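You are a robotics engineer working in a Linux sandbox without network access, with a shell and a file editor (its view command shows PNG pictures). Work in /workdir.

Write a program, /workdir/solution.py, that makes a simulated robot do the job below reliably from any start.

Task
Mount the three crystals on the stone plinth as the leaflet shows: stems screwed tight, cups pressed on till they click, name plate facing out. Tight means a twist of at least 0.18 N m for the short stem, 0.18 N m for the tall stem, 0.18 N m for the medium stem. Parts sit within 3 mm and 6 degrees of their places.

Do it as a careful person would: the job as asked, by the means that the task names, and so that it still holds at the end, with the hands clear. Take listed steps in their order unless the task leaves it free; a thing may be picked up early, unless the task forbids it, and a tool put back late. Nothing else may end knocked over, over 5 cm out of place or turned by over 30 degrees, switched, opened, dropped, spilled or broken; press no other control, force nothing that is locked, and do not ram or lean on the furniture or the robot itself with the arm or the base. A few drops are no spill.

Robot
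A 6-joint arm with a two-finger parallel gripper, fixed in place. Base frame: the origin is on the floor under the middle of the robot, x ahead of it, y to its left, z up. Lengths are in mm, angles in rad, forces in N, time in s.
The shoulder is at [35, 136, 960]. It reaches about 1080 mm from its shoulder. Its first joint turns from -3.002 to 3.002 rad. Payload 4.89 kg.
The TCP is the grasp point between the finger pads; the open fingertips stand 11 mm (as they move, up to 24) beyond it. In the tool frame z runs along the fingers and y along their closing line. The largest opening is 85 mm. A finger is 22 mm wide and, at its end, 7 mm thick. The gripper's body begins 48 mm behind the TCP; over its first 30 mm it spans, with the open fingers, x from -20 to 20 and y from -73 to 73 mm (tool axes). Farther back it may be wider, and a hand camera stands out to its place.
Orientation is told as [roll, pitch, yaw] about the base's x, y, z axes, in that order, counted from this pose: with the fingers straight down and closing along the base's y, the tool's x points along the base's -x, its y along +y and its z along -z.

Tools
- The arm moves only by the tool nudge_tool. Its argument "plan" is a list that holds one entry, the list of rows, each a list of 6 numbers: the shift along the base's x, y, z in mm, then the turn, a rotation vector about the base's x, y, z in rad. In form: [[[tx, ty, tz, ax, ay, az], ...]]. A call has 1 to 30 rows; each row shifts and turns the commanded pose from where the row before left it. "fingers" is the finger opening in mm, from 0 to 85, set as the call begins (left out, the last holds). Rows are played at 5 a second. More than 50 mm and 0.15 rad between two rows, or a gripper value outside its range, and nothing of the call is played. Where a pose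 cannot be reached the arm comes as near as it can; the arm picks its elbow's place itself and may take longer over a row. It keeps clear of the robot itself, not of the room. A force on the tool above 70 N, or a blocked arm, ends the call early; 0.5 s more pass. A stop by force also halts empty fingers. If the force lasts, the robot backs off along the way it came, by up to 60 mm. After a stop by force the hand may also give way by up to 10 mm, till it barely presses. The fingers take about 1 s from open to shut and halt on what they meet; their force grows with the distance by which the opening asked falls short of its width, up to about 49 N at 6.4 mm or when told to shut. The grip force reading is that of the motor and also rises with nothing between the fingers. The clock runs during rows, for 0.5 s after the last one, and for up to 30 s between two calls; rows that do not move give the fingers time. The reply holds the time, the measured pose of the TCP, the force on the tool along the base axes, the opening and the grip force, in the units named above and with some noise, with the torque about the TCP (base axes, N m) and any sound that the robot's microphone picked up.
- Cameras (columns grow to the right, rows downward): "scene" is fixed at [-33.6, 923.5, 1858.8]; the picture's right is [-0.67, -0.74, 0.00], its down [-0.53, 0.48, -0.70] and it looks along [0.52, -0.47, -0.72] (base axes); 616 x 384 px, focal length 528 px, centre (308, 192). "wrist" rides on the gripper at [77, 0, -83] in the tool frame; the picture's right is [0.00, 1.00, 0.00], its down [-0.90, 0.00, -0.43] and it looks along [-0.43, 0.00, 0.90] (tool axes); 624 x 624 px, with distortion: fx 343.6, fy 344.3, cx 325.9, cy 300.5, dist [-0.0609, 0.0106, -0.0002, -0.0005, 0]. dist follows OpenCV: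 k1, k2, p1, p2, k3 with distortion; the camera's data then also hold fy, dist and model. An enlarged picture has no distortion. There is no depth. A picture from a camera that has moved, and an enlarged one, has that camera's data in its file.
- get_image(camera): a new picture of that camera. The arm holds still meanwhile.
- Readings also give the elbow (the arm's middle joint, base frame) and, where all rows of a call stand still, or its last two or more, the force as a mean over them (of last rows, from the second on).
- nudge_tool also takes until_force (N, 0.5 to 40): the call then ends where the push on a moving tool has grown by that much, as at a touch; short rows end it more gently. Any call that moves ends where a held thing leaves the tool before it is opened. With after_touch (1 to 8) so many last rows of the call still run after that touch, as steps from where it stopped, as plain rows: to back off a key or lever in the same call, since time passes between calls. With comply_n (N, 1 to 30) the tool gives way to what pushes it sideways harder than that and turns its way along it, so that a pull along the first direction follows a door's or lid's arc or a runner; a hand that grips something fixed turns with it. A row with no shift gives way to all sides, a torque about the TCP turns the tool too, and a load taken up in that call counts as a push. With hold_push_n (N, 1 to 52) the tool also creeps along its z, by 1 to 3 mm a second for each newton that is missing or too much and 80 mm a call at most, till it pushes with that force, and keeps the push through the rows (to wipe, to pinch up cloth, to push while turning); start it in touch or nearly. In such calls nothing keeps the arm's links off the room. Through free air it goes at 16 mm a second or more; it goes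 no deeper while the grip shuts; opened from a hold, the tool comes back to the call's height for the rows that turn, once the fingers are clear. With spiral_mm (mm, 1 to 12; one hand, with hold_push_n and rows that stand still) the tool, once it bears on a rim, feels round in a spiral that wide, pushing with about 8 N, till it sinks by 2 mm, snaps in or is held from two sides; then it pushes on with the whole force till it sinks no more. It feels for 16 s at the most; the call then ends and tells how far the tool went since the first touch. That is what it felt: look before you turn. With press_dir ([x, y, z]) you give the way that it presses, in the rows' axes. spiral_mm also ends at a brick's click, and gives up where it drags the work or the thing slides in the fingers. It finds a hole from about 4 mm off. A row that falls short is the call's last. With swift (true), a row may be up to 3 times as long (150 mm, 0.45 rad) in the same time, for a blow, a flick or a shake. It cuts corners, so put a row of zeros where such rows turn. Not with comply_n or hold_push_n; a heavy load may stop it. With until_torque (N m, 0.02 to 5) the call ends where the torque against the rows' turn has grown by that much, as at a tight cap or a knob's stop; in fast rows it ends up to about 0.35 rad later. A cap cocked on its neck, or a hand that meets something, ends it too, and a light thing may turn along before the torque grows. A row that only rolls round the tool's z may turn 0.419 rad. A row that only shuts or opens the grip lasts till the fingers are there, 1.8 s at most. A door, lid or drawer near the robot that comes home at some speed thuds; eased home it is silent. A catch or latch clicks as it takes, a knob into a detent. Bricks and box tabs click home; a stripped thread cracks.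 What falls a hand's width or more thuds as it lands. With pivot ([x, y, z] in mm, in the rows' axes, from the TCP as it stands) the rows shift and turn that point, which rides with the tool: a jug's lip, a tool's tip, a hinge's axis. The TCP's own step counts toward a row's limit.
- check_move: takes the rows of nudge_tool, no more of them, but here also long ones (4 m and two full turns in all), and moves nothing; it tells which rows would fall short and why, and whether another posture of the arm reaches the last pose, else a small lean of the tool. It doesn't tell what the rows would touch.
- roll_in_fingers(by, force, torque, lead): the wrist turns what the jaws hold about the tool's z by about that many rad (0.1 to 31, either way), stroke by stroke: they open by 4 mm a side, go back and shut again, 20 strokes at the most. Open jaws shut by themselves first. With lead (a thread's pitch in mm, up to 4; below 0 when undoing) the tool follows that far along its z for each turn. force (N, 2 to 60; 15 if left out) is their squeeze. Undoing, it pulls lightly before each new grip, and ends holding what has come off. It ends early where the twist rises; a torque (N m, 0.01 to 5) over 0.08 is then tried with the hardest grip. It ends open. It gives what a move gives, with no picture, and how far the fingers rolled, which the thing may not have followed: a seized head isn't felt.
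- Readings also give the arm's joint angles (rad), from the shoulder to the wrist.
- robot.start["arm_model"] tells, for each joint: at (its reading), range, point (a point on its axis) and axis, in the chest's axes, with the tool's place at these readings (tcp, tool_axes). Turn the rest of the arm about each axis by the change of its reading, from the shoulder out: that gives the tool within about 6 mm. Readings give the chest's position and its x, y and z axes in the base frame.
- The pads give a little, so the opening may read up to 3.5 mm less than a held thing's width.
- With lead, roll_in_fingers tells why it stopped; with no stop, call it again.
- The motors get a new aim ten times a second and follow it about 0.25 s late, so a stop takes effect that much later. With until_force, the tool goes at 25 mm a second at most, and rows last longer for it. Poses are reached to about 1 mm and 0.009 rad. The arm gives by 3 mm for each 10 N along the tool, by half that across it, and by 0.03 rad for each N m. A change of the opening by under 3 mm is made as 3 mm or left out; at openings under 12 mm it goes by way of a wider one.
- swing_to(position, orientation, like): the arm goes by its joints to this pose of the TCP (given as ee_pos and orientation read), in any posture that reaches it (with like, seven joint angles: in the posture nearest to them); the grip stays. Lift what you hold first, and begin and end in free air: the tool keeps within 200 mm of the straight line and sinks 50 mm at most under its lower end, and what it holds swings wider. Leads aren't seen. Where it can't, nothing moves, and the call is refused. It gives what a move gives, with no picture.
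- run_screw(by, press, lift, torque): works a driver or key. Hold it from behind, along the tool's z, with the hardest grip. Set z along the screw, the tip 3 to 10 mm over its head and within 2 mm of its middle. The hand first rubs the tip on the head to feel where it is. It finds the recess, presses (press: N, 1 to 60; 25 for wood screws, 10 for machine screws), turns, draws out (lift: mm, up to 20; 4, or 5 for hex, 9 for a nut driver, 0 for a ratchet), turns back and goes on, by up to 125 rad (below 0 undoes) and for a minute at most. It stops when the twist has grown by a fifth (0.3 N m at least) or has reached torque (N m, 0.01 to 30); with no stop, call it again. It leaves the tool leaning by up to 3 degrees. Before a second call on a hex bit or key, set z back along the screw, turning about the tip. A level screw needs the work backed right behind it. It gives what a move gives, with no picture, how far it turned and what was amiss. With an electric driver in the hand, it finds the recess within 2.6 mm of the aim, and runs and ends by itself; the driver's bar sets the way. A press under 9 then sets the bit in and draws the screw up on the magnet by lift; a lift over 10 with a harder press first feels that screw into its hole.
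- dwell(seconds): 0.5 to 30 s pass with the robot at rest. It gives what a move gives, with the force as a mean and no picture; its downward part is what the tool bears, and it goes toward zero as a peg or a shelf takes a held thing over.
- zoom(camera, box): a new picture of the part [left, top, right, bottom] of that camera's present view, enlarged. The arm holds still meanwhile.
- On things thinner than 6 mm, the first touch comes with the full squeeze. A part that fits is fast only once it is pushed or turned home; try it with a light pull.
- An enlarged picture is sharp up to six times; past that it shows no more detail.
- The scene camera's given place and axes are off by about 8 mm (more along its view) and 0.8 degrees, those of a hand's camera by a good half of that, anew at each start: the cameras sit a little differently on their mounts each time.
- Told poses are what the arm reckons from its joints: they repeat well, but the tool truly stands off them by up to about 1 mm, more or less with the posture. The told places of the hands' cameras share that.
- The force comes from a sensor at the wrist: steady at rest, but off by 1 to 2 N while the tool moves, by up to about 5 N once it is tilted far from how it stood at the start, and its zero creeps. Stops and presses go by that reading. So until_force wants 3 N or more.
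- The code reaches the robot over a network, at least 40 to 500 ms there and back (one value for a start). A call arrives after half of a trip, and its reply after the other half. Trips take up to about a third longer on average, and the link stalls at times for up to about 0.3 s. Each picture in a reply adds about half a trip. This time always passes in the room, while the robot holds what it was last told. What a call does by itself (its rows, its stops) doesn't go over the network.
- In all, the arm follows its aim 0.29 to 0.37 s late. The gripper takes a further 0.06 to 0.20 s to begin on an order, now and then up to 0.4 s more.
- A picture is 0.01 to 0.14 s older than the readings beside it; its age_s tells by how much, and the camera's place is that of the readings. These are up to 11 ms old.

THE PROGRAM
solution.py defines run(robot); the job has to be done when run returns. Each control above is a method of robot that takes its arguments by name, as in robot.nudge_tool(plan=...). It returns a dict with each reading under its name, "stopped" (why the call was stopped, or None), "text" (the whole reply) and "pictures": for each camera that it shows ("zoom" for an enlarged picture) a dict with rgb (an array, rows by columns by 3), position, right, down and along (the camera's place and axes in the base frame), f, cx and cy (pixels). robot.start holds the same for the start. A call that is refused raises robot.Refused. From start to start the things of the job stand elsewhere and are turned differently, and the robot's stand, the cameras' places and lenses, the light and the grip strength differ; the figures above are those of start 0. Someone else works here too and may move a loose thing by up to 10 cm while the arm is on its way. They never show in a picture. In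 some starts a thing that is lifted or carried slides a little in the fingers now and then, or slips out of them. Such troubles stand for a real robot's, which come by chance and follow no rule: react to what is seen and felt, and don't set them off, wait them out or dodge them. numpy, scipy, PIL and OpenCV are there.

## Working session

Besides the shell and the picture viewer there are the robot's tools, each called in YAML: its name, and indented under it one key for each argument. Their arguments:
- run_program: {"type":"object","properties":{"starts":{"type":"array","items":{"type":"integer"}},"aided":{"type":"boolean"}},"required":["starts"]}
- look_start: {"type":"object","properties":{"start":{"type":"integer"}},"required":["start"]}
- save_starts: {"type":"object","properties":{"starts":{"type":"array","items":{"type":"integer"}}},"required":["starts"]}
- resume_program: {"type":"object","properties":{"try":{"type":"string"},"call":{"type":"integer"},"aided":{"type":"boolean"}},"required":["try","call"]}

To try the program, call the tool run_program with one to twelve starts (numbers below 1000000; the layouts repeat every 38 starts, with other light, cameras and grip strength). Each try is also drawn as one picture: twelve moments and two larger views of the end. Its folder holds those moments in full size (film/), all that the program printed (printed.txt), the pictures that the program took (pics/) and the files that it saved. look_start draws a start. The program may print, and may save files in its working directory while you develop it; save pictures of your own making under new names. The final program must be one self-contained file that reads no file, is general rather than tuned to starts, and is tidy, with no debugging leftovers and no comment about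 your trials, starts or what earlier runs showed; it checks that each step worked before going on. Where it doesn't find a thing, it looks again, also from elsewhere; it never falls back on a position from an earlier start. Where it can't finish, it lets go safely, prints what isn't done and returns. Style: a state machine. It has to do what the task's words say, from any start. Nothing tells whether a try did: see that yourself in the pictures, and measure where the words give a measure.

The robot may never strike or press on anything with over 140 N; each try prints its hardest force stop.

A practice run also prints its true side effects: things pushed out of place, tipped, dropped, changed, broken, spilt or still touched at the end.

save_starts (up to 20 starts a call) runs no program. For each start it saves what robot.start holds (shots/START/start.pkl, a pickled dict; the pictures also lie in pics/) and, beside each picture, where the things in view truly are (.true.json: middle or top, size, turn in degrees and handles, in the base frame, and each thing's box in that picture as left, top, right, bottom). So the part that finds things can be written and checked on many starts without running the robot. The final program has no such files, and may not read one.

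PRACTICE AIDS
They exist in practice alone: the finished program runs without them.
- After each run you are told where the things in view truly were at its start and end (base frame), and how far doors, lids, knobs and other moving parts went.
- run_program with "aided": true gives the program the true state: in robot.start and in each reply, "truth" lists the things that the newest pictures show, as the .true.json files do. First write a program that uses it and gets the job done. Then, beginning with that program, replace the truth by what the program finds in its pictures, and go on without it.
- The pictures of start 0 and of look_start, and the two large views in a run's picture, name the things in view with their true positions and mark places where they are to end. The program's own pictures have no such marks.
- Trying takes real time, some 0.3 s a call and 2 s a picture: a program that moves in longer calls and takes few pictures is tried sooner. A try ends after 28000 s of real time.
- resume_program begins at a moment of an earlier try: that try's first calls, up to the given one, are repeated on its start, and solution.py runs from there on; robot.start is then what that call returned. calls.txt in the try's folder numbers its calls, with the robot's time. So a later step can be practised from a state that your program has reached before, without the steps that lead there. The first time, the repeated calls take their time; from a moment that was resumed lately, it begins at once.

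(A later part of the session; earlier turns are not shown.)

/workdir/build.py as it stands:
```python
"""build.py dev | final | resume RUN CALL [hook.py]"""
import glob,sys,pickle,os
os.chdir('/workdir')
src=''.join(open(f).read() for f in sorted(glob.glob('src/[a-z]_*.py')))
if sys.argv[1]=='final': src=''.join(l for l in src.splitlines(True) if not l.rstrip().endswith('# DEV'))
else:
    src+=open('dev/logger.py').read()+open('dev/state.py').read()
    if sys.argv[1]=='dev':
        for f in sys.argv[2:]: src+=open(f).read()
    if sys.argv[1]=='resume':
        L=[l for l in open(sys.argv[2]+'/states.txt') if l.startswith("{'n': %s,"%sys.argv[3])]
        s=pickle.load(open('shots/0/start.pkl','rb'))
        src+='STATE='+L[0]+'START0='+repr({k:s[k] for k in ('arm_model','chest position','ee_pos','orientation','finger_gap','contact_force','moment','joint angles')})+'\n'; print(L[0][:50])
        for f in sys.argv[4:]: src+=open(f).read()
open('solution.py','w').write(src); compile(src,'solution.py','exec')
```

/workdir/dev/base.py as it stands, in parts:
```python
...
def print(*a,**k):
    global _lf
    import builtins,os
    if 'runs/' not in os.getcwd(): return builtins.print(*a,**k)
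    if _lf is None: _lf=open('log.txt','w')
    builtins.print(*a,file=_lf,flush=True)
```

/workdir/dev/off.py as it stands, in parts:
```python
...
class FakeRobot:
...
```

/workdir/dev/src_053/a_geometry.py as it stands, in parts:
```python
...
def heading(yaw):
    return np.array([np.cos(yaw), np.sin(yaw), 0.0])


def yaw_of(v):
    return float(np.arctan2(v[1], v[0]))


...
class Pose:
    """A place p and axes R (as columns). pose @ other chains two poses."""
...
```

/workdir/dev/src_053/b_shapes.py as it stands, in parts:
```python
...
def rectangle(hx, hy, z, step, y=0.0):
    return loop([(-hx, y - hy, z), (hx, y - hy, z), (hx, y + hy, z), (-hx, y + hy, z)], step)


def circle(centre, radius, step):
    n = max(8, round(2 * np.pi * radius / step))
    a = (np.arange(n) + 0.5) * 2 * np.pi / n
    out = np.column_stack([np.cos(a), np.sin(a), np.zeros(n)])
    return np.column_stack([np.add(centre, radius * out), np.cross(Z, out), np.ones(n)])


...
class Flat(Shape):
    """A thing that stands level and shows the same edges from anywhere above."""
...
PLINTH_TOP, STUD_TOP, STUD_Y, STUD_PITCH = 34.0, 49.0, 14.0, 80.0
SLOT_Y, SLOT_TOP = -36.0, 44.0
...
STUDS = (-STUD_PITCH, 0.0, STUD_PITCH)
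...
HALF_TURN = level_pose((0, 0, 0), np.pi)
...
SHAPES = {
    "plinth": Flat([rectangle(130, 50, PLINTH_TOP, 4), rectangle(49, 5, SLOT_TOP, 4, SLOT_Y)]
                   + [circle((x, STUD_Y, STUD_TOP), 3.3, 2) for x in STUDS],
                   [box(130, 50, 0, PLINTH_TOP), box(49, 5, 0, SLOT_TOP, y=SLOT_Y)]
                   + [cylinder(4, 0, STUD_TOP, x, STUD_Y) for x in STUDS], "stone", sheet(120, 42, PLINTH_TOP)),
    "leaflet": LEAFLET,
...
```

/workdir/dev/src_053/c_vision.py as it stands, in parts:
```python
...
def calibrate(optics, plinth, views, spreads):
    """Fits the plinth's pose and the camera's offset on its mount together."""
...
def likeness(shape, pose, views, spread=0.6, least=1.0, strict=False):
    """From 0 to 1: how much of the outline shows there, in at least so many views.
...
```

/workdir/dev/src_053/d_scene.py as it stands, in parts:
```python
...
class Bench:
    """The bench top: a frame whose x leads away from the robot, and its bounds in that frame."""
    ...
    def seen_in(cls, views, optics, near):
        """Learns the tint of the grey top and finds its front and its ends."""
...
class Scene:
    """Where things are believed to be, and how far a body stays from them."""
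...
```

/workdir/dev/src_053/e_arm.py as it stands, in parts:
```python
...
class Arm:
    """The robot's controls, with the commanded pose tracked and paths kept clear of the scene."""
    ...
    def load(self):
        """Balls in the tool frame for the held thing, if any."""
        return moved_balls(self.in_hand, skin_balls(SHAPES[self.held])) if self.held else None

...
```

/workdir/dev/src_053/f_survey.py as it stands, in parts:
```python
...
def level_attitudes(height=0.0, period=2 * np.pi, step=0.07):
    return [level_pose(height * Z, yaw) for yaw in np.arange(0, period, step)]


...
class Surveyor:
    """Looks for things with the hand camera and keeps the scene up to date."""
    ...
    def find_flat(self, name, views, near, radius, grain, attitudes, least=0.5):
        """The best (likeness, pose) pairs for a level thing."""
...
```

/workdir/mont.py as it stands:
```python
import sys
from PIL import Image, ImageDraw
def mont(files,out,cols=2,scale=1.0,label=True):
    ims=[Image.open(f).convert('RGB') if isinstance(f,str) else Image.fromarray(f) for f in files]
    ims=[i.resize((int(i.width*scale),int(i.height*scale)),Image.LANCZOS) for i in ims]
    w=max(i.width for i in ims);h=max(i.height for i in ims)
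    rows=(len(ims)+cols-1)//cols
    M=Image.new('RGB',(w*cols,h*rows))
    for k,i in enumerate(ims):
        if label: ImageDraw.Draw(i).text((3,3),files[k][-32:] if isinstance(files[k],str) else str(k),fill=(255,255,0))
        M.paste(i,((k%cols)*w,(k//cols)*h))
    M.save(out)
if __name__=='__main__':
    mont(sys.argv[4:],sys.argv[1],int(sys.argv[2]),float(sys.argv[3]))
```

run_program:
  starts: [1000,1001,1002,1003,1004,1005,1006,1007,1008,1009]

```text
start 1000: the program ran to its end; ended at 1670 s after 730 calls; force stops 0; side effects: none; picture: runs/053_start1000/film.png
truly, at the start (base frame, mm): stone plinth middle [669.0, 168.0, 764.0], turned -94.0 degrees; step plate middle [556.0, 166.0, 761.0], turned -87.0 degrees; name plate middle [715.0, -75.0, 765.0], turned -90.0 degrees; rose quartz ball middle [649.0, -197.0, 764.0], turned -66.0 degrees; amethyst point middle [488.0, 114.0, 778.0], turned 95.0 degrees; selenite tower middle [671.0, 16.0, 778.0], turned -82.0 degrees; short stem middle [802.0, 414.0, 753.0], turned 106.0 degrees; claw cup middle [787.0, 87.0, 757.0], turned 157.0 degrees; tall stem middle [558.0, 299.0, 754.0], turned 115.0 degrees; deep cup middle [507.0, 562.0, 756.0], turned -102.0 degrees; medium stem middle [480.0, 440.0, 753.0], turned 137.0 degrees; wide cup middle [691.0, 354.0, 750.0], turned 38.0 degrees; plate rest middle [556.0, 166.0, 749.0], turned -87.0 degrees; peg board middle [640.0, 435.0, 749.0], turned -90.0 degrees
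truly, at the end (base frame, mm): stone plinth middle [668.0, 168.0, 764.0], turned -94.0 degrees; step plate middle [682.0, 168.0, 776.0], turned -94.0 degrees; name plate middle [632.0, 171.0, 789.0], turned -94.0 degrees; rose quartz ball middle [688.0, 247.0, 864.0], turned -25.0 degrees; amethyst point middle [682.0, 167.0, 931.0], turned 86.0 degrees; selenite tower middle [677.0, 87.0, 897.0], turned -70.0 degrees; short stem middle [688.0, 247.0, 806.0], turned 143.0 degrees; claw cup middle [688.0, 247.0, 841.0], turned 161.0 degrees; tall stem middle [682.0, 167.0, 833.0], turned 65.0 degrees; deep cup middle [682.0, 167.0, 895.0], turned -162.0 degrees; medium stem middle [676.0, 87.0, 818.0], turned -44.0 degrees; wide cup middle [676.0, 87.0, 860.0], turned 79.0 degrees; plate rest middle [556.0, 166.0, 749.0], turned -87.0 degrees; peg board middle [640.0, 435.0, 749.0], turned -90.0 degrees
Mounted: step plate.
Mounted: short stem.
Mounted: tall stem.
Mounted: medium stem.
Mounted: claw cup.
Mounted: deep cup.
Mounted: wide cup.
Mounted: rose quartz ball.
Mounted: amethyst point.
Mounted: selenite tower.
Mounted: name plate.
The crystal stand is complete.

start 1001: the program ran to its end; ended at 1496 s after 708 calls; force stops 0; side effects: none; picture: runs/053_start1001/film.png
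truly, at the start (base frame, mm): stone plinth middle [418.0, -723.0, 764.0], turned 70.0 degrees; step plate middle [286.0, -630.0, 761.0], turned -132.0 degrees; name plate middle [204.0, -932.0, 765.0], turned -135.0 degrees; rose quartz ball middle [245.0, -527.0, 764.0], turned 164.0 degrees; amethyst point middle [327.0, -888.0, 778.0], turned 154.0 degrees; selenite tower middle [97.0, -725.0, 774.0], turned -106.0 degrees; short stem middle [640.0, -605.0, 753.0], turned -104.0 degrees; claw cup middle [543.0, -580.0, 767.0], turned -120.0 degrees; tall stem middle [615.0, -563.0, 759.0], turned -67.0 degrees; deep cup middle [436.0, -391.0, 756.0], turned -20.0 degrees; medium stem middle [362.0, -485.0, 753.0], turned 107.0 degrees; wide cup middle [704.0, -498.0, 750.0], turned 67.0 degrees; blue lead middle [669.0, -258.0, 743.0]; blue plug middle [709.0, -349.0, 746.0], turned -135.0 degrees; green lead middle [761.0, -166.0, 743.0]; blue plug middle [760.0, -298.0, 746.0], turned -135.0 degrees
truly, at the end (base frame, mm): stone plinth middle [418.0, -723.0, 764.0], turned 70.0 degrees; step plate middle [405.0, -718.0, 776.0], turned -110.0 degrees; name plate middle [452.0, -735.0, 789.0], turned 70.0 degrees; rose quartz ball middle [377.0, -793.0, 864.0], turned 174.0 degrees; amethyst point middle [405.0, -719.0, 931.0], turned 160.0 degrees; selenite tower middle [433.0, -643.0, 897.0], turned -70.0 degrees; short stem middle [377.0, -793.0, 806.0], turned -26.0 degrees; claw cup middle [377.0, -793.0, 841.0], turned -140.0 degrees; tall stem middle [405.0, -718.0, 833.0], turned 41.0 degrees; deep cup middle [405.0, -718.0, 895.0], turned -57.0 degrees; medium stem middle [433.0, -643.0, 818.0], turned 112.0 degrees; wide cup middle [433.0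, -643.0, 860.0], turned 18.0 degrees; blue lead middle [669.0, -258.0, 743.0]; blue plug middle [709.0, -349.0, 746.0], turned -135.0 degrees; green lead middle [761.0, -166.0, 743.0]; blue plug middle [760.0, -298.0, 746.0], turned -135.0 degrees
Mounted: step plate.
Setback: the short stem is no longer where it was.
Setback: the short stem is not where it was.
Mounted: short stem.
Mounted: tall stem.
Mounted: medium stem.
Mounted: claw cup.
Mounted: deep cup.
Mounted: wide cup.
Mounted: rose quartz ball.
Mounted: amethyst point.
Mounted: selenite tower.
Mounted: name plate.
The crystal stand is complete.

start 1002: the program ran to its end; ended at 842 s after 395 calls; force stops 4, the hardest at 101 N; side effects: none; picture: runs/053_start1002/film.png
truly, at the start (base frame, mm): stone plinth middle [920.0, 262.0, 764.0], turned -84.0 degrees; step plate middle [654.0, 182.0, 761.0], turned -76.0 degrees; name plate middle [956.0, 6.0, 765.0], turned -93.0 degrees; rose quartz ball middle [868.0, -113.0, 764.0], turned 41.0 degrees; amethyst point middle [791.0, -158.0, 778.0], turned -6.0 degrees; selenite tower middle [729.0, -74.0, 774.0], turned 114.0 degrees; short stem middle [622.0, 477.0, 753.0], turned 104.0 degrees; claw cup middle [766.0, 326.0, 757.0], turned -60.0 degrees; tall stem middle [608.0, 372.0, 750.0], turned 111.0 degrees; deep cup middle [691.0, 440.0, 766.0], turned 71.0 degrees; medium stem middle [645.0, 541.0, 753.0], turned -18.0 degrees; wide cup middle [731.0, 639.0, 750.0], turned -42.0 degrees
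truly, at the end (base frame, mm): stone plinth middle [921.0, 262.0, 764.0], turned -84.0 degrees; step plate middle [664.0, 178.0, 761.0], turned -76.0 degrees; name plate middle [956.0, 6.0, 765.0], turned -93.0 degrees; rose quartz ball middle [868.0, -113.0, 764.0], turned 41.0 degrees; amethyst point middle [791.0, -158.0, 778.0], turned -6.0 degrees; selenite tower middle [729.0, -74.0, 774.0], turned 114.0 degrees; short stem middle [622.0, 477.0, 753.0], turned 104.0 degrees; claw cup middle [766.0, 326.0, 757.0], turned -60.0 degrees; tall stem middle [608.0, 372.0, 750.0], turned 111.0 degrees; deep cup middle [691.0, 440.0, 766.0], turned 71.0 degrees; medium stem middle [645.0, 541.0, 753.0], turned -18.0 degrees; wide cup middle [731.0, 639.0, 750.0], turned -42.0 degrees
Setback: the fingers met something beside the plinth.
Setback: the step plate did not go in.
Setback: the step plate had to be put back.
Setback: the step plate did not go in.
Setback: the step plate had to be put back.
Setback: the step plate did not go in.
Setback: the step plate had to be put back.
Setback: the step plate did not go in.
Setback: the step plate had to be put back.
Setback: the step plate did not go in.
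Setback: the step plate had to be put back.
Setback: the step plate did not go in.
Setback: the step plate had to be put back.
Setback: the step plate did not go in.
Setback: the step plate had to be put back.
Setback: the step plate did not go in.
Setback: the step plate had to be put back.
Setback: the step plate did not go in.
Setback: the step plate had to be put back.
Setback: the step plate did not go in.
Setback: the step plate had to be put back.
Not done: step plate, short stem, tall stem, medium stem, claw cup, deep cup, wide cup, rose quartz ball, amethyst point, selenite tower, name plate.

start 1003: the program ran to its end; ended at 1688 s after 886 calls; force stops 0; side effects: none; picture: runs/053_start1003/film.png
truly, at the start (base frame, mm): stone plinth middle [722.0, 297.0, 764.0], turned -92.0 degrees; step plate middle [580.0, 290.0, 761.0], turned -67.0 degrees; name plate middle [794.0, -4.0, 765.0], turned -96.0 degrees; rose quartz ball middle [710.0, 115.0, 764.0], turned 13.0 degrees; amethyst point middle [580.0, 13.0, 778.0], turned 163.0 degrees; selenite tower middle [558.0, 93.0, 774.0], turned 49.0 degrees; short stem middle [816.0, 354.0, 753.0], turned -126.0 degrees; claw cup middle [836.0, 644.0, 757.0], turned 172.0 degrees; tall stem middle [857.0, 508.0, 753.0], turned 106.0 degrees; deep cup middle [693.0, 584.0, 766.0], turned -69.0 degrees; medium stem middle [545.0, 515.0, 753.0], turned -69.0 degrees; wide cup middle [622.0, 654.0, 750.0], turned 132.0 degrees; crystal board middle [719.0, 4.0, 749.0], turned -96.0 degrees; plate rest middle [580.0, 290.0, 749.0], turned -67.0 degrees
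truly, at the end (base frame, mm): stone plinth middle [722.0, 297.0, 764.0], turned -92.0 degrees; step plate middle [736.0, 297.0, 776.0], turned -92.0 degrees; name plate middle [686.0, 297.0, 789.0], turned -92.0 degrees; rose quartz ball middle [738.0, 376.0, 864.0], turned 26.0 degrees; amethyst point middle [736.0, 297.0, 931.0], turned -166.0 degrees; selenite tower middle [734.0, 217.0, 897.0], turned 66.0 degrees; short stem middle [738.0, 376.0, 806.0], turned -101.0 degrees; claw cup middle [738.0, 376.0, 841.0], turned 164.0 degrees; tall stem middle [736.0, 296.0, 833.0], turned 144.0 degrees; deep cup middle [736.0, 296.0, 895.0], turned -132.0 degrees; medium stem middle [734.0, 216.0, 818.0], turned -125.0 degrees; wide cup middle [734.0, 216.0, 860.0], turned 102.0 degrees; crystal board middle [719.0, 4.0, 749.0], turned -96.0 degrees; plate rest middle [580.0, 290.0, 749.0], turned -67.0 degrees
Mounted: step plate.
Setback: the short stem left the fingers.
Mounted: short stem.
Mounted: tall stem.
Mounted: medium stem.
Setback: the claw cup is no longer where it was.
Setback: the claw cup is not where it was.
Setback: the claw cup is not fast yet.
Mounted: claw cup.
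Setback: the deep cup did not go in.
Mounted: deep cup.
Mounted: wide cup.
Setback: the rose quartz ball slid in the fingers.
Mounted: rose quartz ball.
Mounted: amethyst point.
Mounted: selenite tower.
Mounted: name plate.
The crystal stand is complete.

start 1004: the program ran to its end; ended at 1632 s after 730 calls; force stops 0; side effects: none; picture: runs/053_start1004/film.png
truly, at the start (base frame, mm): stone plinth middle [783.0, 205.0, 764.0], turned -80.0 degrees; step plate middle [652.0, 233.0, 761.0], turned -80.0 degrees; name plate middle [741.0, -38.0, 765.0], turned -93.0 degrees; rose quartz ball middle [865.0, -111.0, 764.0], turned 168.0 degrees; amethyst point middle [704.0, -171.0, 778.0], turned -76.0 degrees; selenite tower middle [891.0, 188.0, 774.0], turned 1.0 degrees; short stem middle [631.0, 382.0, 753.0], turned 74.0 degrees; claw cup middle [768.0, 425.0, 767.0], turned 159.0 degrees; tall stem middle [875.0, 563.0, 754.0], turned 31.0 degrees; deep cup middle [670.0, 598.0, 756.0], turned -67.0 degrees; medium stem middle [569.0, 332.0, 753.0], turned 141.0 degrees; wide cup middle [930.0, 381.0, 750.0], turned -34.0 degrees; crystal board middle [666.0, -34.0, 749.0], turned -93.0 degrees; plate rest middle [652.0, 233.0, 749.0], turned -80.0 degrees
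truly, at the end (base frame, mm): stone plinth middle [783.0, 205.0, 764.0], turned -80.0 degrees; step plate middle [796.0, 207.0, 776.0], turned -80.0 degrees; name plate middle [747.0, 198.0, 789.0], turned -80.0 degrees; rose quartz ball middle [783.0, 286.0, 864.0], turned -168.0 degrees; amethyst point middle [797.0, 207.0, 931.0], turned -51.0 degrees; selenite tower middle [810.0, 128.0, 897.0], turned -31.0 degrees; short stem middle [783.0, 286.0, 806.0], turned 133.0 degrees; claw cup middle [783.0, 286.0, 841.0], turned 160.0 degrees; tall stem middle [796.0, 207.0, 833.0], turned -163.0 degrees; deep cup middle [796.0, 207.0, 895.0], turned -97.0 degrees; medium stem middle [810.0, 128.0, 818.0], turned 159.0 degrees; wide cup middle [810.0, 128.0, 860.0], turned -27.0 degrees; crystal board middle [666.0, -34.0, 749.0], turned -93.0 degrees; plate rest middle [652.0, 233.0, 749.0], turned -80.0 degrees
Mounted: step plate.
Mounted: short stem.
Mounted: tall stem.
Mounted: medium stem.
Setback: the claw cup is no longer where it was.
Setback: the claw cup is not where it was.
Mounted: claw cup.
Mounted: deep cup.
Mounted: wide cup.
Mounted: rose quartz ball.
Mounted: amethyst point.
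Mounted: selenite tower.
Mounted: name plate.
The crystal stand is complete.

start 1005: the program ran to its end; ended at 1717 s after 697 calls; force stops 0; side effects: none; picture: runs/053_start1005/film.png
truly, at the start (base frame, mm): stone plinth middle [760.0, 62.0, 764.0], turned -100.0 degrees; step plate middle [640.0, 80.0, 761.0], turned -90.0 degrees; name plate middle [777.0, -250.0, 765.0], turned -122.0 degrees; rose quartz ball middle [597.0, -119.0, 764.0], turned 170.0 degrees; amethyst point middle [675.0, -242.0, 788.0], turned -167.0 degrees; selenite tower middle [862.0, -192.0, 774.0], turned -55.0 degrees; short stem middle [864.0, 285.0, 753.0], turned 7.0 degrees; claw cup middle [958.0, 378.0, 757.0], turned -116.0 degrees; tall stem middle [881.0, 214.0, 753.0], turned 76.0 degrees; deep cup middle [869.0, 65.0, 756.0], turned 180.0 degrees; medium stem middle [556.0, 115.0, 753.0], turned -131.0 degrees; wide cup middle [583.0, 330.0, 750.0], turned 178.0 degrees; plate rest middle [640.0, 80.0, 749.0], turned -90.0 degrees
truly, at the end (base frame, mm): stone plinth middle [760.0, 62.0, 764.0], turned -100.0 degrees; step plate middle [774.0, 59.0, 776.0], turned -100.0 degrees; name plate middle [724.0, 68.0, 789.0], turned -100.0 degrees; rose quartz ball middle [788.0, 138.0, 864.0], turned -155.0 degrees; amethyst point middle [773.0, 59.0, 931.0], turned -175.0 degrees; selenite tower middle [759.0, -20.0, 897.0], turned -45.0 degrees; short stem middle [788.0, 138.0, 806.0], turned 80.0 degrees; claw cup middle [788.0, 138.0, 841.0], turned -131.0 degrees; tall stem middle [774.0, 59.0, 833.0], turned -151.0 degrees; deep cup middle [774.0, 59.0, 895.0], turned 170.0 degrees; medium stem middle [759.0, -19.0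, 818.0], turned -71.0 degrees; wide cup middle [759.0, -19.0, 860.0], turned 137.0 degrees; plate rest middle [640.0, 80.0, 749.0], turned -90.0 degrees
Mounted: step plate.
Mounted: short stem.
Mounted: tall stem.
Mounted: medium stem.
Setback: the claw cup is not fast yet.
Mounted: claw cup.
Mounted: deep cup.
Mounted: wide cup.
Mounted: rose quartz ball.
Mounted: amethyst point.
Mounted: selenite tower.
Mounted: name plate.
The crystal stand is complete.

start 1006: the program ran to its end; ended at 1690 s after 796 calls; force stops 0; side effects: none; picture: runs/053_start1006/film.png
truly, at the start (base frame, mm): stone plinth middle [824.0, 211.0, 764.0], turned -92.0 degrees; step plate middle [672.0, 237.0, 761.0], turned -97.0 degrees; name plate middle [924.0, -68.0, 765.0], turned -91.0 degrees; rose quartz ball middle [670.0, -172.0, 764.0], turned -66.0 degrees; amethyst point middle [805.0, -181.0, 751.0], turned 176.0 degrees; selenite tower middle [694.0, 20.0, 774.0], turned 16.0 degrees; short stem middle [707.0, 384.0, 753.0], turned -92.0 degrees; claw cup middle [911.0, 473.0, 767.0], turned 81.0 degrees; tall stem middle [921.0, 276.0, 753.0], turned -138.0 degrees; deep cup middle [645.0, 534.0, 756.0], turned -86.0 degrees; medium stem middle [850.0, 559.0, 753.0], turned 88.0 degrees; wide cup middle [769.0, 610.0, 750.0], turned 175.0 degrees
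truly, at the end (base frame, mm): stone plinth middle [823.0, 211.0, 764.0], turned -92.0 degrees; step plate middle [837.0, 210.0, 776.0], turned -92.0 degrees; name plate middle [787.0, 212.0, 789.0], turned -92.0 degrees; rose quartz ball middle [841.0, 290.0, 864.0], turned -23.0 degrees; amethyst point middle [838.0, 210.0, 931.0], turned -152.0 degrees; selenite tower middle [834.0, 130.0, 897.0], turned 26.0 degrees; short stem middle [841.0, 290.0, 806.0], turned -176.0 degrees; claw cup middle [841.0, 290.0, 841.0], turned 42.0 degrees; tall stem middle [837.0, 210.0, 833.0], turned -109.0 degrees; deep cup middle [837.0, 210.0, 895.0], turned -116.0 degrees; medium stem middle [834.0, 130.0, 818.0], turned 89.0 degrees; wide cup middle [834.0, 130.0, 860.0], turned 122.0 degrees
Mounted: step plate.
Mounted: short stem.
Setback: the tall stem left the fingers.
Mounted: tall stem.
Mounted: medium stem.
Mounted: claw cup.
Mounted: deep cup.
Setback: the wide cup is not fast yet.
Mounted: wide cup.
Mounted: rose quartz ball.
Mounted: amethyst point.
Mounted: selenite tower.
Mounted: name plate.
The crystal stand is complete.

start 1007: the program ran to its end; ended at 2339 s after 1060 calls; force stops 0; side effects: none; picture: runs/053_start1007/film.png
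truly, at the start (base frame, mm): stone plinth middle [725.0, 153.0, 764.0], turned -114.0 degrees; step plate middle [556.0, 220.0, 761.0], turned -91.0 degrees; name plate middle [715.0, -75.0, 765.0], turned -90.0 degrees; rose quartz ball middle [511.0, 46.0, 764.0], turned 18.0 degrees; amethyst point middle [775.0, -148.0, 778.0], turned 99.0 degrees; selenite tower middle [479.0, -62.0, 774.0], turned -71.0 degrees; short stem middle [529.0, 449.0, 756.0], turned 175.0 degrees; claw cup middle [831.0, 362.0, 757.0], turned -87.0 degrees; tall stem middle [689.0, 491.0, 759.0], turned 5.0 degrees; deep cup middle [491.0, 354.0, 756.0], turned 8.0 degrees; medium stem middle [553.0, 540.0, 753.0], turned 70.0 degrees; wide cup middle [480.0, 284.0, 750.0], turned 157.0 degrees; plate rest middle [556.0, 220.0, 749.0], turned -91.0 degrees; peg board middle [638.0, 428.0, 749.0], turned -89.0 degrees; crystal board middle [640.0, -75.0, 749.0], turned -90.0 degrees
truly, at the end (base frame, mm): stone plinth middle [725.0, 154.0, 764.0], turned -114.0 degrees; step plate middle [738.0, 149.0, 776.0], turned -114.0 degrees; name plate middle [692.0, 168.0, 789.0], turned -113.0 degrees; rose quartz ball middle [770.0, 221.0, 864.0], turned 39.0 degrees; amethyst point middle [738.0, 148.0, 931.0], turned 6.0 degrees; selenite tower middle [705.0, 75.0, 897.0], turned -52.0 degrees; short stem middle [770.0, 221.0, 806.0], turned 164.0 degrees; claw cup middle [770.0, 221.0, 841.0], turned -54.0 degrees; tall stem middle [738.0, 148.0, 833.0], turned 63.0 degrees; deep cup middle [738.0, 148.0, 895.0], turned -11.0 degrees; medium stem middle [705.0, 75.0, 818.0], turned 133.0 degrees; wide cup middle [705.0, 75.0, 860.0], turned 163.0 degrees; plate rest middle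 [556.0, 220.0, 749.0], turned -91.0 degrees; peg board middle [638.0, 428.0, 749.0], turned -89.0 degrees; crystal board middle [640.0, -75.0, 749.0], turned -90.0 degrees
Mounted: step plate.
Mounted: short stem.
Setback: the tall stem left the fingers.
Mounted: tall stem.
Mounted: medium stem.
Mounted: claw cup.
Mounted: deep cup.
Setback: the wide cup left the fingers.
Setback: the wide cup is no longer where it was.
Setback: the wide cup is not where it was.
Setback: the arm was held up on its way (None).
Setback: the wide cup is nowhere to be seen.
Setback: the wide cup left the fingers.
Setback: the wide cup did not go in.
Mounted: wide cup.
Setback: the rose quartz ball slid in the fingers.
Mounted: rose quartz ball.
Setback: the amethyst point slid in the fingers.
Setback: the amethyst point did not go in.
Setback: the amethyst point slid in the fingers.
Setback: the amethyst point had to be laid down.
Mounted: amethyst point.
Mounted: selenite tower.
Mounted: name plate.
The crystal stand is complete.

start 1008: the program ran to its end; ended at 1583 s after 686 calls; force stops 0; side effects: none; picture: runs/053_start1008/film.png
truly, at the start (base frame, mm): stone plinth middle [760.0, 197.0, 764.0], turned -70.0 degrees; step plate middle [573.0, 271.0, 761.0], turned -98.0 degrees; name plate middle [765.0, -25.0, 765.0], turned -90.0 degrees; rose quartz ball middle [579.0, -161.0, 764.0], turned -93.0 degrees; amethyst point middle [511.0, 38.0, 778.0], turned 180.0 degrees; selenite tower middle [865.0, -130.0, 774.0], turned -20.0 degrees; short stem middle [549.0, 525.0, 753.0], turned 168.0 degrees; claw cup middle [581.0, 645.0, 757.0], turned -136.0 degrees; tall stem middle [781.0, 606.0, 753.0], turned -39.0 degrees; deep cup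 middle [715.0, 433.0, 766.0], turned -74.0 degrees; medium stem middle [702.0, 370.0, 753.0], turned -113.0 degrees; wide cup middle [803.0, 474.0, 753.0], turned 39.0 degrees; crystal board middle [690.0, -25.0, 749.0], turned -90.0 degrees; plate rest middle [573.0, 271.0, 749.0], turned -98.0 degrees
truly, at the end (base frame, mm): stone plinth middle [760.0, 197.0, 764.0], turned -70.0 degrees; step plate middle [773.0, 201.0, 776.0], turned -70.0 degrees; name plate middle [726.0, 185.0, 789.0], turned -70.0 degrees; rose quartz ball middle [745.0, 277.0, 864.0], turned -58.0 degrees; amethyst point middle [773.0, 201.0, 931.0], turned -175.0 degrees; selenite tower middle [800.0, 127.0, 897.0], turned -10.0 degrees; short stem middle [745.0, 277.0, 806.0], turned 138.0 degrees; claw cup middle [745.0, 277.0, 841.0], turned 170.0 degrees; tall stem middle [773.0, 202.0, 833.0], turned 157.0 degrees; deep cup middle [773.0, 202.0, 895.0], turned -94.0 degrees; medium stem middle [800.0, 126.0, 818.0], turned -175.0 degrees; wide cup middle [800.0, 126.0, 860.0], turned 0.0 degrees; crystal board middle [690.0, -25.0, 749.0], turned -90.0 degrees; plate rest middle [573.0, 271.0, 749.0], turned -98.0 degrees
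Mounted: step plate.
Mounted: short stem.
Mounted: tall stem.
Mounted: medium stem.
Mounted: claw cup.
Mounted: deep cup.
Mounted: wide cup.
Mounted: rose quartz ball.
Mounted: amethyst point.
Mounted: selenite tower.
Mounted: name plate.
The crystal stand is complete.

start 1009: the program ran to its end; ended at 1714 s after 785 calls; force stops 0; side effects: none; picture: runs/053_start1009/film.png
truly, at the start (base frame, mm): stone plinth middle [712.0, -362.0, 764.0], turned -130.0 degrees; step plate middle [627.0, -230.0, 761.0], turned -143.0 degrees; name plate middle [617.0, -596.0, 765.0], turned -109.0 degrees; rose quartz ball middle [424.0, -448.0, 764.0], turned -29.0 degrees; amethyst point middle [796.0, -459.0, 778.0], turned -140.0 degrees; selenite tower middle [752.0, -544.0, 774.0], turned 120.0 degrees; short stem middle [913.0, -284.0, 753.0], turned 19.0 degrees; claw cup middle [1044.0, -290.0, 757.0], turned 164.0 degrees; tall stem middle [880.0, -386.0, 753.0], turned 51.0 degrees; deep cup middle [1065.0, -78.0, 756.0], turned 174.0 degrees; medium stem middle [930.0, -157.0, 760.0], turned -23.0 degrees; wide cup middle [843.0, -49.0, 760.0], turned 106.0 degrees; peg board middle [827.0, -115.0, 749.0], turned -149.0 degrees; plate rest middle [627.0, -230.0, 749.0], turned -143.0 degrees
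truly, at the end (base frame, mm): stone plinth middle [712.0, -362.0, 764.0], turned -130.0 degrees; step plate middle [723.0, -372.0, 776.0], turned -130.0 degrees; name plate middle [684.0, -339.0, 789.0], turned -130.0 degrees; rose quartz ball middle [774.0, -310.0, 864.0], turned 6.0 degrees; amethyst point middle [723.0, -371.0, 931.0], turned -115.0 degrees; selenite tower middle [670.0, -433.0, 897.0], turned 119.0 degrees; short stem middle [774.0, -310.0, 806.0], turned 76.0 degrees; claw cup middle [774.0, -310.0, 841.0], turned 140.0 degrees; tall stem middle [722.0, -371.0, 833.0], turned -132.0 degrees; deep cup middle [722.0, -371.0, 895.0], turned 138.0 degrees; medium stem middle [671.0, -432.0, 818.0], turned -27.0 degrees; wide cup middle [671.0, -432.0, 860.0], turned 101.0 degrees; peg board middle [827.0, -115.0, 749.0], turned -149.0 degrees; plate rest middle [627.0, -230.0, 749.0], turned -143.0 degrees
Mounted: step plate.
Mounted: short stem.
Setback: the tall stem is no longer where it was.
Mounted: tall stem.
Mounted: medium stem.
Mounted: claw cup.
Mounted: deep cup.
Mounted: wide cup.
Mounted: rose quartz ball.
Mounted: amethyst point.
Mounted: selenite tower.
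Mounted: name plate.
The crystal stand is complete.
```

```bash
cd /workdir && ls runs/053_start1002 runs/053_start1002/pics | head -30; head -3 runs/053_start1002/calls.txt | cut -c1-300; sed -n 52,110p runs/053_start1002/calls.txt | cut -c1-200
```

```text
runs/053_start1002:
calls.txt
film
film.png
pics
printed.txt
solution.py

runs/053_start1002/pics:
000_scene.json
000_scene.png
000_wrist.json
000_wrist.png
002_zoom.json
002_zoom.png
005_zoom.json
005_zoom.png
007_zoom.json
007_zoom.png
009_zoom.json
009_zoom.png
012_zoom.json
012_zoom.png
015_zoom.json
015_zoom.png
017_zoom.json
017_zoom.png
020_zoom.json
020_zoom.png
023_zoom.json
1 4.0 s nudge_tool
2 4.2 s zoom
3 6.6 s nudge_tool
52 77.4 s nudge_tool
53 77.6 s zoom
54 77.9 s zoom
55 111.0 s nudge_tool
56 115.8 s nudge_tool
57 117.1 s nudge_tool
58 118.3 s nudge_tool
59 119.5 s nudge_tool
60 124.3 s nudge_tool
61 125.3 s nudge_tool
62 127.4 s nudge_tool
63 129.7 s nudge_tool
64 133.2 s nudge_tool
65 133.4 s zoom
66 136.6 s nudge_tool
67 136.8 s zoom
68 139.6 s nudge_tool
69 139.8 s zoom
70 142.4 s nudge_tool
71 145.9 s nudge_tool
72 146.1 s zoom
73 148.9 s nudge_tool
74 151.2 s nudge_tool
75 152.2 s nudge_tool
76 152.4 s zoom
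77 154.5 s nudge_tool
78 158.0 s nudge_tool
79 158.2 s zoom
80 158.7 s zoom
81 160.7 s nudge_tool
82 161.9 s nudge_tool
83 163.1 s nudge_tool
84 164.4 s nudge_tool
85 167.2 s nudge_tool
86 184.6 s nudge_tool
87 186.7 s nudge_tool
88 186.9 s zoom
89 191.2 s nudge_tool
90 195.0 s nudge_tool
91 196.9 s nudge_tool
92 198.7 s nudge_tool
93 200.4 s nudge_tool
94 202.7 s nudge_tool
95 202.9 s zoom
96 205.7 s nudge_tool
97 205.9 s zoom
98 209.6 s nudge_tool
99 209.8 s zoom
100 214.3 s nudge_tool
101 214.5 s zoom
102 218.2 s nudge_tool
103 218.4 s zoom
104 221.6 s nudge_tool
105 221.8 s zoom
106 224.3 s nudge_tool
107 227.1 s nudge_tool
108 228.4 s nudge_tool
109 228.6 s zoom
110 231.6 s nudge_tool
```

View /workdir/runs/053_start1002/film.png

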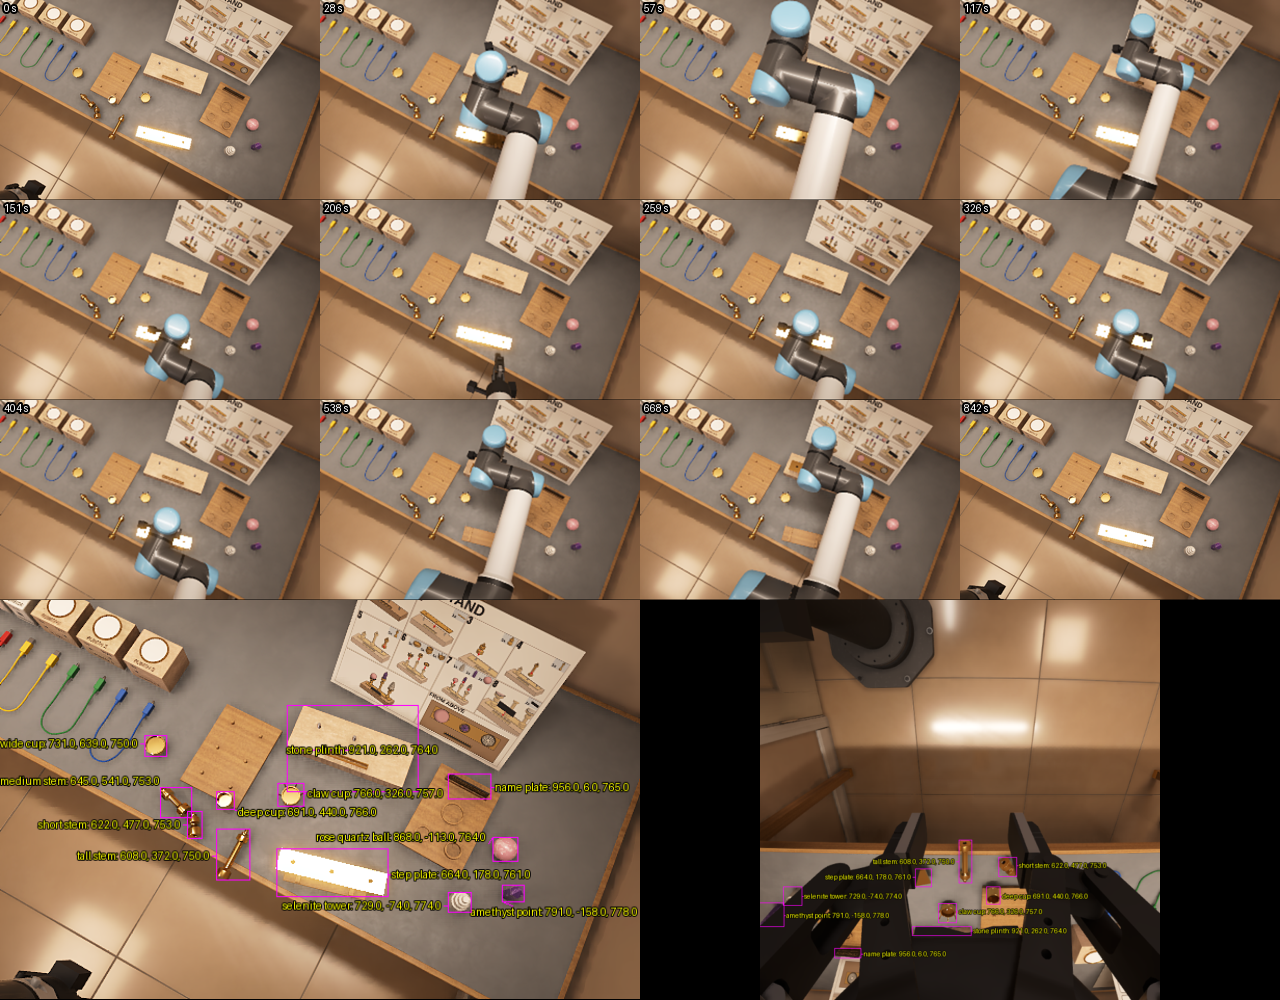

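```bash
cd /workdir && cat runs/053_start1002/pics/005_zoom.json; echo; grep -n "def of" -A 10 src/c_vision.py; grep -n '"plinth":' -B1 -A 6 src/b_shapes.py; grep -n "^STUD\|^SLOT\|^PLINTH\|^TOPS\|^FIXTURES" src/b_shapes.py; grep -n "def calibrate" -A 40 src/c_vision.py; sed -n 1,74p src/b_shapes.py; python - <<'EOF'
import pickle
r=pickle.load(open('/workdir/runs/052_start99/pics.pkl','rb'))[0]; print(r.keys())
EOF
```

```text
{"position": [491.6, 168.6, 1379.9], "right": [-0.3237, 0.9461, 0.0038], "down": [0.7257, 0.2457, 0.6426], "along": [0.607, 0.2107, -0.7663], "f": 316.1, "cx": 325.7, "cy": 299.6, "age_s": 0.038}
33:    def of(cls, picture, optics, gap):
34-        rgb = np.uint8(picture["rgb"])
35-        axes = Rotation.from_matrix(np.column_stack([picture[k] for k in ("right", "down", "along")])).as_matrix()
36-        view = cls(rgb, np.ones(rgb.shape[:2], np.uint8), Pose(picture["position"], axes),
37-                   picture["f"], (picture["cx"] - 0.5, picture["cy"] - 0.5), optics)
38-        rim = round(view.focal * (0.02 if optics.offset.p.any() else 0.1))
39-        for hull in hand_hulls(gap):
40-            view.hide(view.tool.at(hull), rim)
41-        return view
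42-
43-    @property
237-FIXTURES = ("crystal board", "peg board", "plate rest")
238:TOPS = {"peg board": BOARD_TOP, "crystal board": BOARD_TOP, "plate rest": BOARD_TOP, "plinth": PLINTH_TOP + 3}
239-PEGS = list(itertools.product((-35, 35), (-65, 0, 65)))
240-RINGS = [(0, 9, 24), (-35, -60, 18), (35, -60, 18)]
241-STAIRS = [*range(0, 70, 7), *range(70, 270, 15)]  # the heights of the steps that stand for the leaflet's slope
242-LEAFLET = Flat([loop([(-210, -96, 3), (210, -96, 3), (210, 54, 265), (-210, 54, 265)], 10)],
243-               [box(210, 96 - 0.284 * low, 0, high, y=0.284 * low) for low, high in zip(STAIRS, STAIRS[1:])],
244-               "white", [(x, 75 * t - 21, 134 + 131 * t) for x, t, _ in sheet(195, 0.9, 0)])
--
246-SHAPES = {
247:    "plinth": Flat([rectangle(130, 50, PLINTH_TOP, 4), rectangle(49, 5, SLOT_TOP, 4, SLOT_Y)]
248-                   + [circle((x, STUD_Y, STUD_TOP), 3.3, 2) for x in STUDS],
249-                   [box(130, 50, 0, PLINTH_TOP), box(49, 5, 0, SLOT_TOP, y=SLOT_Y)]
250-                   + [cylinder(4, 0, STUD_TOP, x, STUD_Y) for x in STUDS], "stone", sheet(120, 42, PLINTH_TOP)),
251-    "leaflet": LEAFLET,
252-    "other leaflet": LEAFLET,
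253-    "peg board": Flat([rectangle(70, 100, BOARD_TOP, 5)] + [circle((x, y, 19), 4, 3) for x, y in PEGS],
226:PLINTH_TOP, STUD_TOP, STUD_Y, STUD_PITCH = 34.0, 49.0, 14.0, 80.0
227:SLOT_Y, SLOT_TOP = -36.0, 44.0
229:STUDS = (-STUD_PITCH, 0.0, STUD_PITCH)
237:FIXTURES = ("crystal board", "peg board", "plate rest")
238:TOPS = {"peg board": BOARD_TOP, "crystal board": BOARD_TOP, "plate rest": BOARD_TOP, "plinth": PLINTH_TOP + 3}
256:def calibrate(optics, plinth, views, spreads):
257-    """Fits the plinth's pose and the camera's offset on its mount together."""
258-    for spread in spreads:
259-        found = traces(views, SHAPES["plinth"], plinth, 3 * spread)
260-        levers = [np.hstack([t.lever(plinth.p), -t.lever(t.view.camera.p) @ np.kron(np.eye(2), t.view.camera.R)])
261-                  for t in found]
262-        step = solve(found, levers, spread, (8, 8, 2, 0, 0, 0.1, 4, 4, 4, 0.008, 0.008, 0.008))
263-        plinth = plinth.turned(turn(step[3:6]), plinth.p).shifted(step[:3])
264-        optics.offset = optics.offset @ Pose(step[6:9], turn(step[9:]))
265-    return plinth
266-
267-
268-def likeness(shape, pose, views, spread=0.6, least=1.0, strict=False):
269-    """From 0 to 1: how much of the outline shows there, in at least so many views.
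270-
271-    Its colour must be right too; for pale things only if strict, as the hand's shadow dulls them from close by.
272-    """
273-    found = traces(views, shape, pose, 3 * spread)
274-    if not found:
275-        return 0.0
276-    edge = sum(trace.found(spread) for trace in found) / (sum(trace.weights.sum() for trace in found) + 3)
277-    patch = pose.at(shape.patch)
278-    tones = np.concatenate([t.view.colour(t.colour, patch)[t.view.sees(patch)] for t in found])
279-    excused = shape.colour in ("white", "stone", "pink") and not strict
280-    colour = max(ramp(tones.sum() / (len(tones) + 1e-6), 0.15, 0.7), 0.85 * excused)
281-    return float(edge * colour * min(1.0, len(tones) / len(patch) / least))
282-
283-
284-def sweep(shape, views, spots, attitudes, grain, keep, count=4, allowed=lambda pose: True):
285-    """Tries the thing at all spots (n x 3) in all attitudes (poses relative to a spot); the best poses."""
286-    scores = np.zeros((len(attitudes), len(spots)), np.float32)
287-    size = np.abs(shape.patch - shape.patch.mean(0)).max()
288-    tiles = np.unique(np.floor(spots[:, :2] / (70 * grain)), axis=0, return_inverse=True)[1].ravel()
289-    for tile in np.unique(tiles):
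290-        members = np.flatnonzero(tiles == tile)
291-        middle = spots[members].mean(0)
292-        around = np.vstack([spots[members][::1 + len(members) // 20] + size * d for d in (X, -X, Y, -Y)])
293-        votes, seen = np.zeros((2, len(attitudes), len(members)))
294-        for view in best_views(views, around, count):
295-            view = view.plumb(middle[2], grain)
296-            eye, (rows, columns) = view.camera.p, view.free.shape
# ---------------------------------------------------------------- shapes
# An outline is an array of rows (point, tangent, weight) in the thing's own frame.
# A solid is a row (centre, half sizes, 1 for an upright cylinder or 0 for a box).

def line(a, b, step, weight=1.0):
    a, b = np.array(a, float), np.array(b, float)
    length = np.linalg.norm(b - a)
    n = max(1, round(length / step))
    t = (np.arange(n)[:, None] + 0.5) / n
    return np.column_stack([a + t * (b - a), np.tile([*unit(b - a), weight * length / (n * step)], (n, 1))])


def loop(corners, step):
    return np.vstack([line(a, b, step) for a, b in zip(corners, corners[1:] + corners[:1])])


def rectangle(hx, hy, z, step, y=0.0):
    return loop([(-hx, y - hy, z), (hx, y - hy, z), (hx, y + hy, z), (-hx, y + hy, z)], step)


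def circle(centre, radius, step):
    n = max(8, round(2 * np.pi * radius / step))
    a = (np.arange(n) + 0.5) * 2 * np.pi / n
    out = np.column_stack([np.cos(a), np.sin(a), np.zeros(n)])
    return np.column_stack([np.add(centre, radius * out), np.cross(Z, out), np.ones(n)])


def box(hx, hy, z0, z1, x=0.0, y=0.0):
    return [x, y, (z0 + z1) / 2, hx, hy, (z1 - z0) / 2, 0]


def cylinder(radius, z0, z1, x=0.0, y=0.0):
    return [x, y, (z0 + z1) / 2, radius, radius, (z1 - z0) / 2, 1]


class Facets:
    """The edges of a convex body, each given by its ends and the normals of its two faces."""

    def __init__(self, sides, step):
        lines = [line(a, b, step) for a, b, _ in sides]
        self.edges = np.vstack(lines)
        self.faces = np.repeat([faces for _, _, faces in sides], [len(points) for points in lines], axis=0)

    def outline(self, eye):
        edges = self.edges.copy()
        faces = (np.einsum("nij,nj->ni", self.faces, eye - edges[:, :3]) > 0).sum(1)
        edges[:, 6] *= np.array([0.0, 1.0, 0.3])[faces]
        return edges[faces > 0]


class Shape:
    """How a thing looks from an eye in its own frame: outline, colour and a patch of points that have that colour."""

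    colour = None

    def colour_from(self, eye):
        return self.colour


class Flat(Shape):
    """A thing that stands level and shows the same edges from anywhere above."""

    def __init__(self, edges, solids, colour, patch):
        self.edges = np.vstack(edges)
        self.solids = np.array(solids, float)
        self.colour = colour
        self.patch = np.array(patch, float)
        self.middle = self.patch.mean(0)
        self.size = self.radius = np.linalg.norm(self.edges[:, :3] - self.middle, axis=1).max()

    def outline(self, eye):
        return self.edges


dict_keys(['n', 'who', 'gap', 'truth', 'position', 'right', 'down', 'along', 'f', 'cx', 'cy', 'age_s'])
```

```bash
cd /workdir && cat >> dev/off.py <<'EOF'
import json
class Plain(Data):
    """a run of a final build: pictures with their json files"""
    def __init__(s,d):
        s.d=d; s.files=sorted(glob.glob(d+'/pics/*zoom.png'),key=lambda f:int(os.path.basename(f).split('_')[0]))
        s.rec=[dict({k:np.array(v) if isinstance(v,list) else v for k,v in json.load(open(f[:-3]+'json')).items()},gap=85,n=int(os.path.basename(f).split('_')[0]),truth={},who='') for f in s.files]
        k=next(k for k in range(5,20) if s.rec[k+1]['n']==s.rec[k]['n']+1); e=k
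        while e+1<len(s.rec) and s.rec[e+1]['n']==s.rec[e]['n']+1: e+=2
        for i,r in enumerate(s.rec): r['who']='overview' if i<5 else 'measure_plinth' if i<k else 'fly_over' if i<e else ''
        s.start=int(d.split('start')[-1]); s.scene=Scene(); s.arm=Arm(FakeRobot(s.start),s.scene); s.sv=Surveyor(s.arm,s.scene)
def load(d): return (Data if os.path.exists(d+'/pics.pkl') else Plain)(d)
EOF
cat > /tmp/pl1.py <<'EOF'
exec(open('/workdir/dev/off.py').read())
sh=SHAPES['plinth']
marks=Flat([rectangle(49, 5, SLOT_TOP, 4, SLOT_Y)]+[circle((x, STUD_Y, STUD_TOP), 3.3, 2) for x in STUDS],sh.solids,'stone',sh.patch)
ds=[d for d in sorted(glob.glob('/workdir/runs/0[45]*')) if glob.glob(d+'/pics/*zoom.png') and int(d.split('/')[-1][:3])>=48]
for d in ds[int(sys.argv[1])::2]:
    D=load(d); f=D.arm.robot.start['pictures']['scene']; w=f['position']+f['along']*(740-f['position'][2])/f['along'][2]
    near=750*heading(yaw_of(w)); sv=D.sv
    sv.wide=D.views('overview'); sv.scene.bench=Bench.seen_in(sv.wide,D.arm.optics,near)
    c=sv.find_flat("plinth", sv.wide[1:2], near, 500, 4.0, level_attitudes(), 0.3)
    views=D.views('measure_plinth'); out=[]
    for flip in (Pose(),HALF_TURN):
        D.arm.optics.offset=Pose()
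        p=calibrate(D.arm.optics,c[0][1]@flip,views+sv.wide,(6, 5, 4, 3, 2, 1.5, 1, 0.7, 0.5, 0.5, 0.4))
        out+=[likeness(sh,p,views),likeness(marks,p,views)]
    far=[s for s,p in c if np.linalg.norm(p.p-c[0][1].p)>25]
    print(d.split('/')[-1],'rough',' '.join('%.2f/%.0f'%(s,np.degrees(yaw_of(p.R[:,0]))) for s,p in c[:2]),'else %.2f'%max(far,default=0),len(views),'fit',_f(out,2),flush=True)
EOF
(OMP_NUM_THREADS=1 timeout 560 python /tmp/pl1.py 0 > /tmp/o0 2>&1 & OMP_NUM_THREADS=1 timeout 560 python /tmp/pl1.py 1 > /tmp/o1 2>&1; wait); sort /tmp/o0 /tmp/o1
```

```text
048_start74 rough 0.63/91 0.51/-89 else 0.44 7 fit [0.79,0.54,0.63,0.02]
048_start86 rough 0.59/96 0.52/-84 else 0.39 7 fit [0.83,0.61,0.65,0.02]
049_start124 rough 0.64/95 0.55/-85 else 0.43 7 fit [0.87,0.69,0.66,0.03]
049_start90 rough 0.71/-84 0.69/96 else 0.49 7 fit [0.91,0.80,0.66,0.04]
049_start91 rough 0.75/-92 0.75/-92 else 0.52 7 fit [0.88,0.77,0.65,0.03]
049_start92 rough 0.65/-80 0.55/100 else 0.46 7 fit [0.88,0.80,0.63,0.02]
049_start93 rough 0.72/-100 0.64/80 else 0.49 7 fit [0.91,0.83,0.65,0.04]
049_start94 rough 0.66/-93 0.60/87 else 0.50 7 fit [0.90,0.81,0.65,0.03]
049_start95 rough 0.71/-114 0.58/66 else 0.48 7 fit [0.88,0.80,0.65,0.06]
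049_start96 rough 0.72/-70 0.72/-70 else 0.45 7 fit [0.90,0.81,0.65,0.03]
049_start97 rough 0.72/-130 0.63/50 else 0.48 7 fit [0.91,0.80,0.66,0.03]
049_start98 rough 0.63/-81 0.54/99 else 0.47 7 fit [0.89,0.79,0.64,0.03]
050_start55 rough 0.72/-101 0.61/79 else 0.47 7 fit [0.77,0.70,0.56,0.02]
050_start58 rough 0.69/-70 0.58/110 else 0.45 7 fit [0.89,0.78,0.65,0.03]
050_start68 rough 0.69/-76 0.65/104 else 0.50 7 fit [0.89,0.81,0.65,0.04]
050_start85 rough 0.57/90 0.40/91 else 0.39 7 fit [0.87,0.73,0.64,0.02]
050_start91 rough 0.75/-92 0.75/-92 else 0.52 7 fit [0.88,0.78,0.65,0.03]
050_start97 rough 0.72/-130 0.63/50 else 0.48 7 fit [0.90,0.79,0.66,0.03]
051_start55 rough 0.72/-101 0.61/79 else 0.50 7 fit [0.78,0.70,0.56,0.02]
051_start58 rough 0.69/-70 0.58/110 else 0.45 7 fit [0.89,0.77,0.65,0.03]
051_start68 rough 0.69/-76 0.65/104 else 0.50 7 fit [0.88,0.80,0.64,0.04]
051_start85 rough 0.58/90 0.42/90 else 0.35 7 fit [0.86,0.72,0.64,0.02]
051_start91 rough 0.74/-92 0.64/-92 else 0.53 7 fit [0.89,0.78,0.65,0.03]
051_start97 rough 0.72/-130 0.63/50 else 0.48 7 fit [0.91,0.80,0.66,0.03]
052_start108 rough 0.63/85 0.58/-95 else 0.39 7 fit [0.86,0.71,0.64,0.03]
052_start109 rough 0.67/-135 0.62/45 else 0.51 7 fit [0.88,0.77,0.64,0.03]
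052_start110 rough 0.60/-161 0.53/19 else 0.38 7 fit [0.91,0.82,0.66,0.04]
052_start111 rough 0.54/77 0.50/-103 else 0.36 7 fit [0.81,0.70,0.59,0.02]
052_start112 rough 0.52/91 0.44/-89 else 0.38 7 fit [0.84,0.62,0.65,0.02]
052_start113 rough 0.71/-80 0.60/100 else 0.43 7 fit [0.87,0.73,0.65,0.02]
052_start114 rough 0.67/-83 0.58/97 else 0.47 7 fit [0.88,0.78,0.64,0.03]
052_start115 rough 0.67/47 0.57/-133 else 0.44 7 fit [0.88,0.75,0.65,0.02]
052_start116 rough 0.70/-105 0.62/75 else 0.47 7 fit [0.89,0.81,0.64,0.03]
052_start99 rough 0.53/90 0.50/-90 else 0.38 7 fit [0.87,0.71,0.65,0.02]
053_start1000 rough 0.59/-94 0.53/86 else 0.41 7 fit [0.87,0.76,0.64,0.02]
053_start1001 rough 0.71/70 0.57/-110 else 0.42 7 fit [0.89,0.80,0.64,0.02]
053_start1002 rough 0.67/96 0.66/-84 else 0.50 7 fit [0.65,0.04,0.89,0.79]
053_start1003 rough 0.68/-92 0.59/88 else 0.48 7 fit [0.90,0.80,0.65,0.03]
053_start1004 rough 0.72/-81 0.64/99 else 0.48 7 fit [0.90,0.81,0.65,0.02]
053_start1005 rough 0.72/-100 0.63/80 else 0.43 7 fit [0.90,0.81,0.65,0.04]
053_start1006 rough 0.67/-92 0.55/88 else 0.48 7 fit [0.88,0.79,0.63,0.02]
053_start1007 rough 0.72/-114 0.63/66 else 0.44 7 fit [0.90,0.82,0.65,0.05]
053_start1008 rough 0.67/-70 0.59/110 else 0.46 7 fit [0.90,0.82,0.65,0.04]
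053_start1009 rough 0.70/-130 0.62/50 else 0.49 7 fit [0.90,0.81,0.65,0.02]
```

```bash
cd /workdir && python build.py dev
```

```text
(no output)
```

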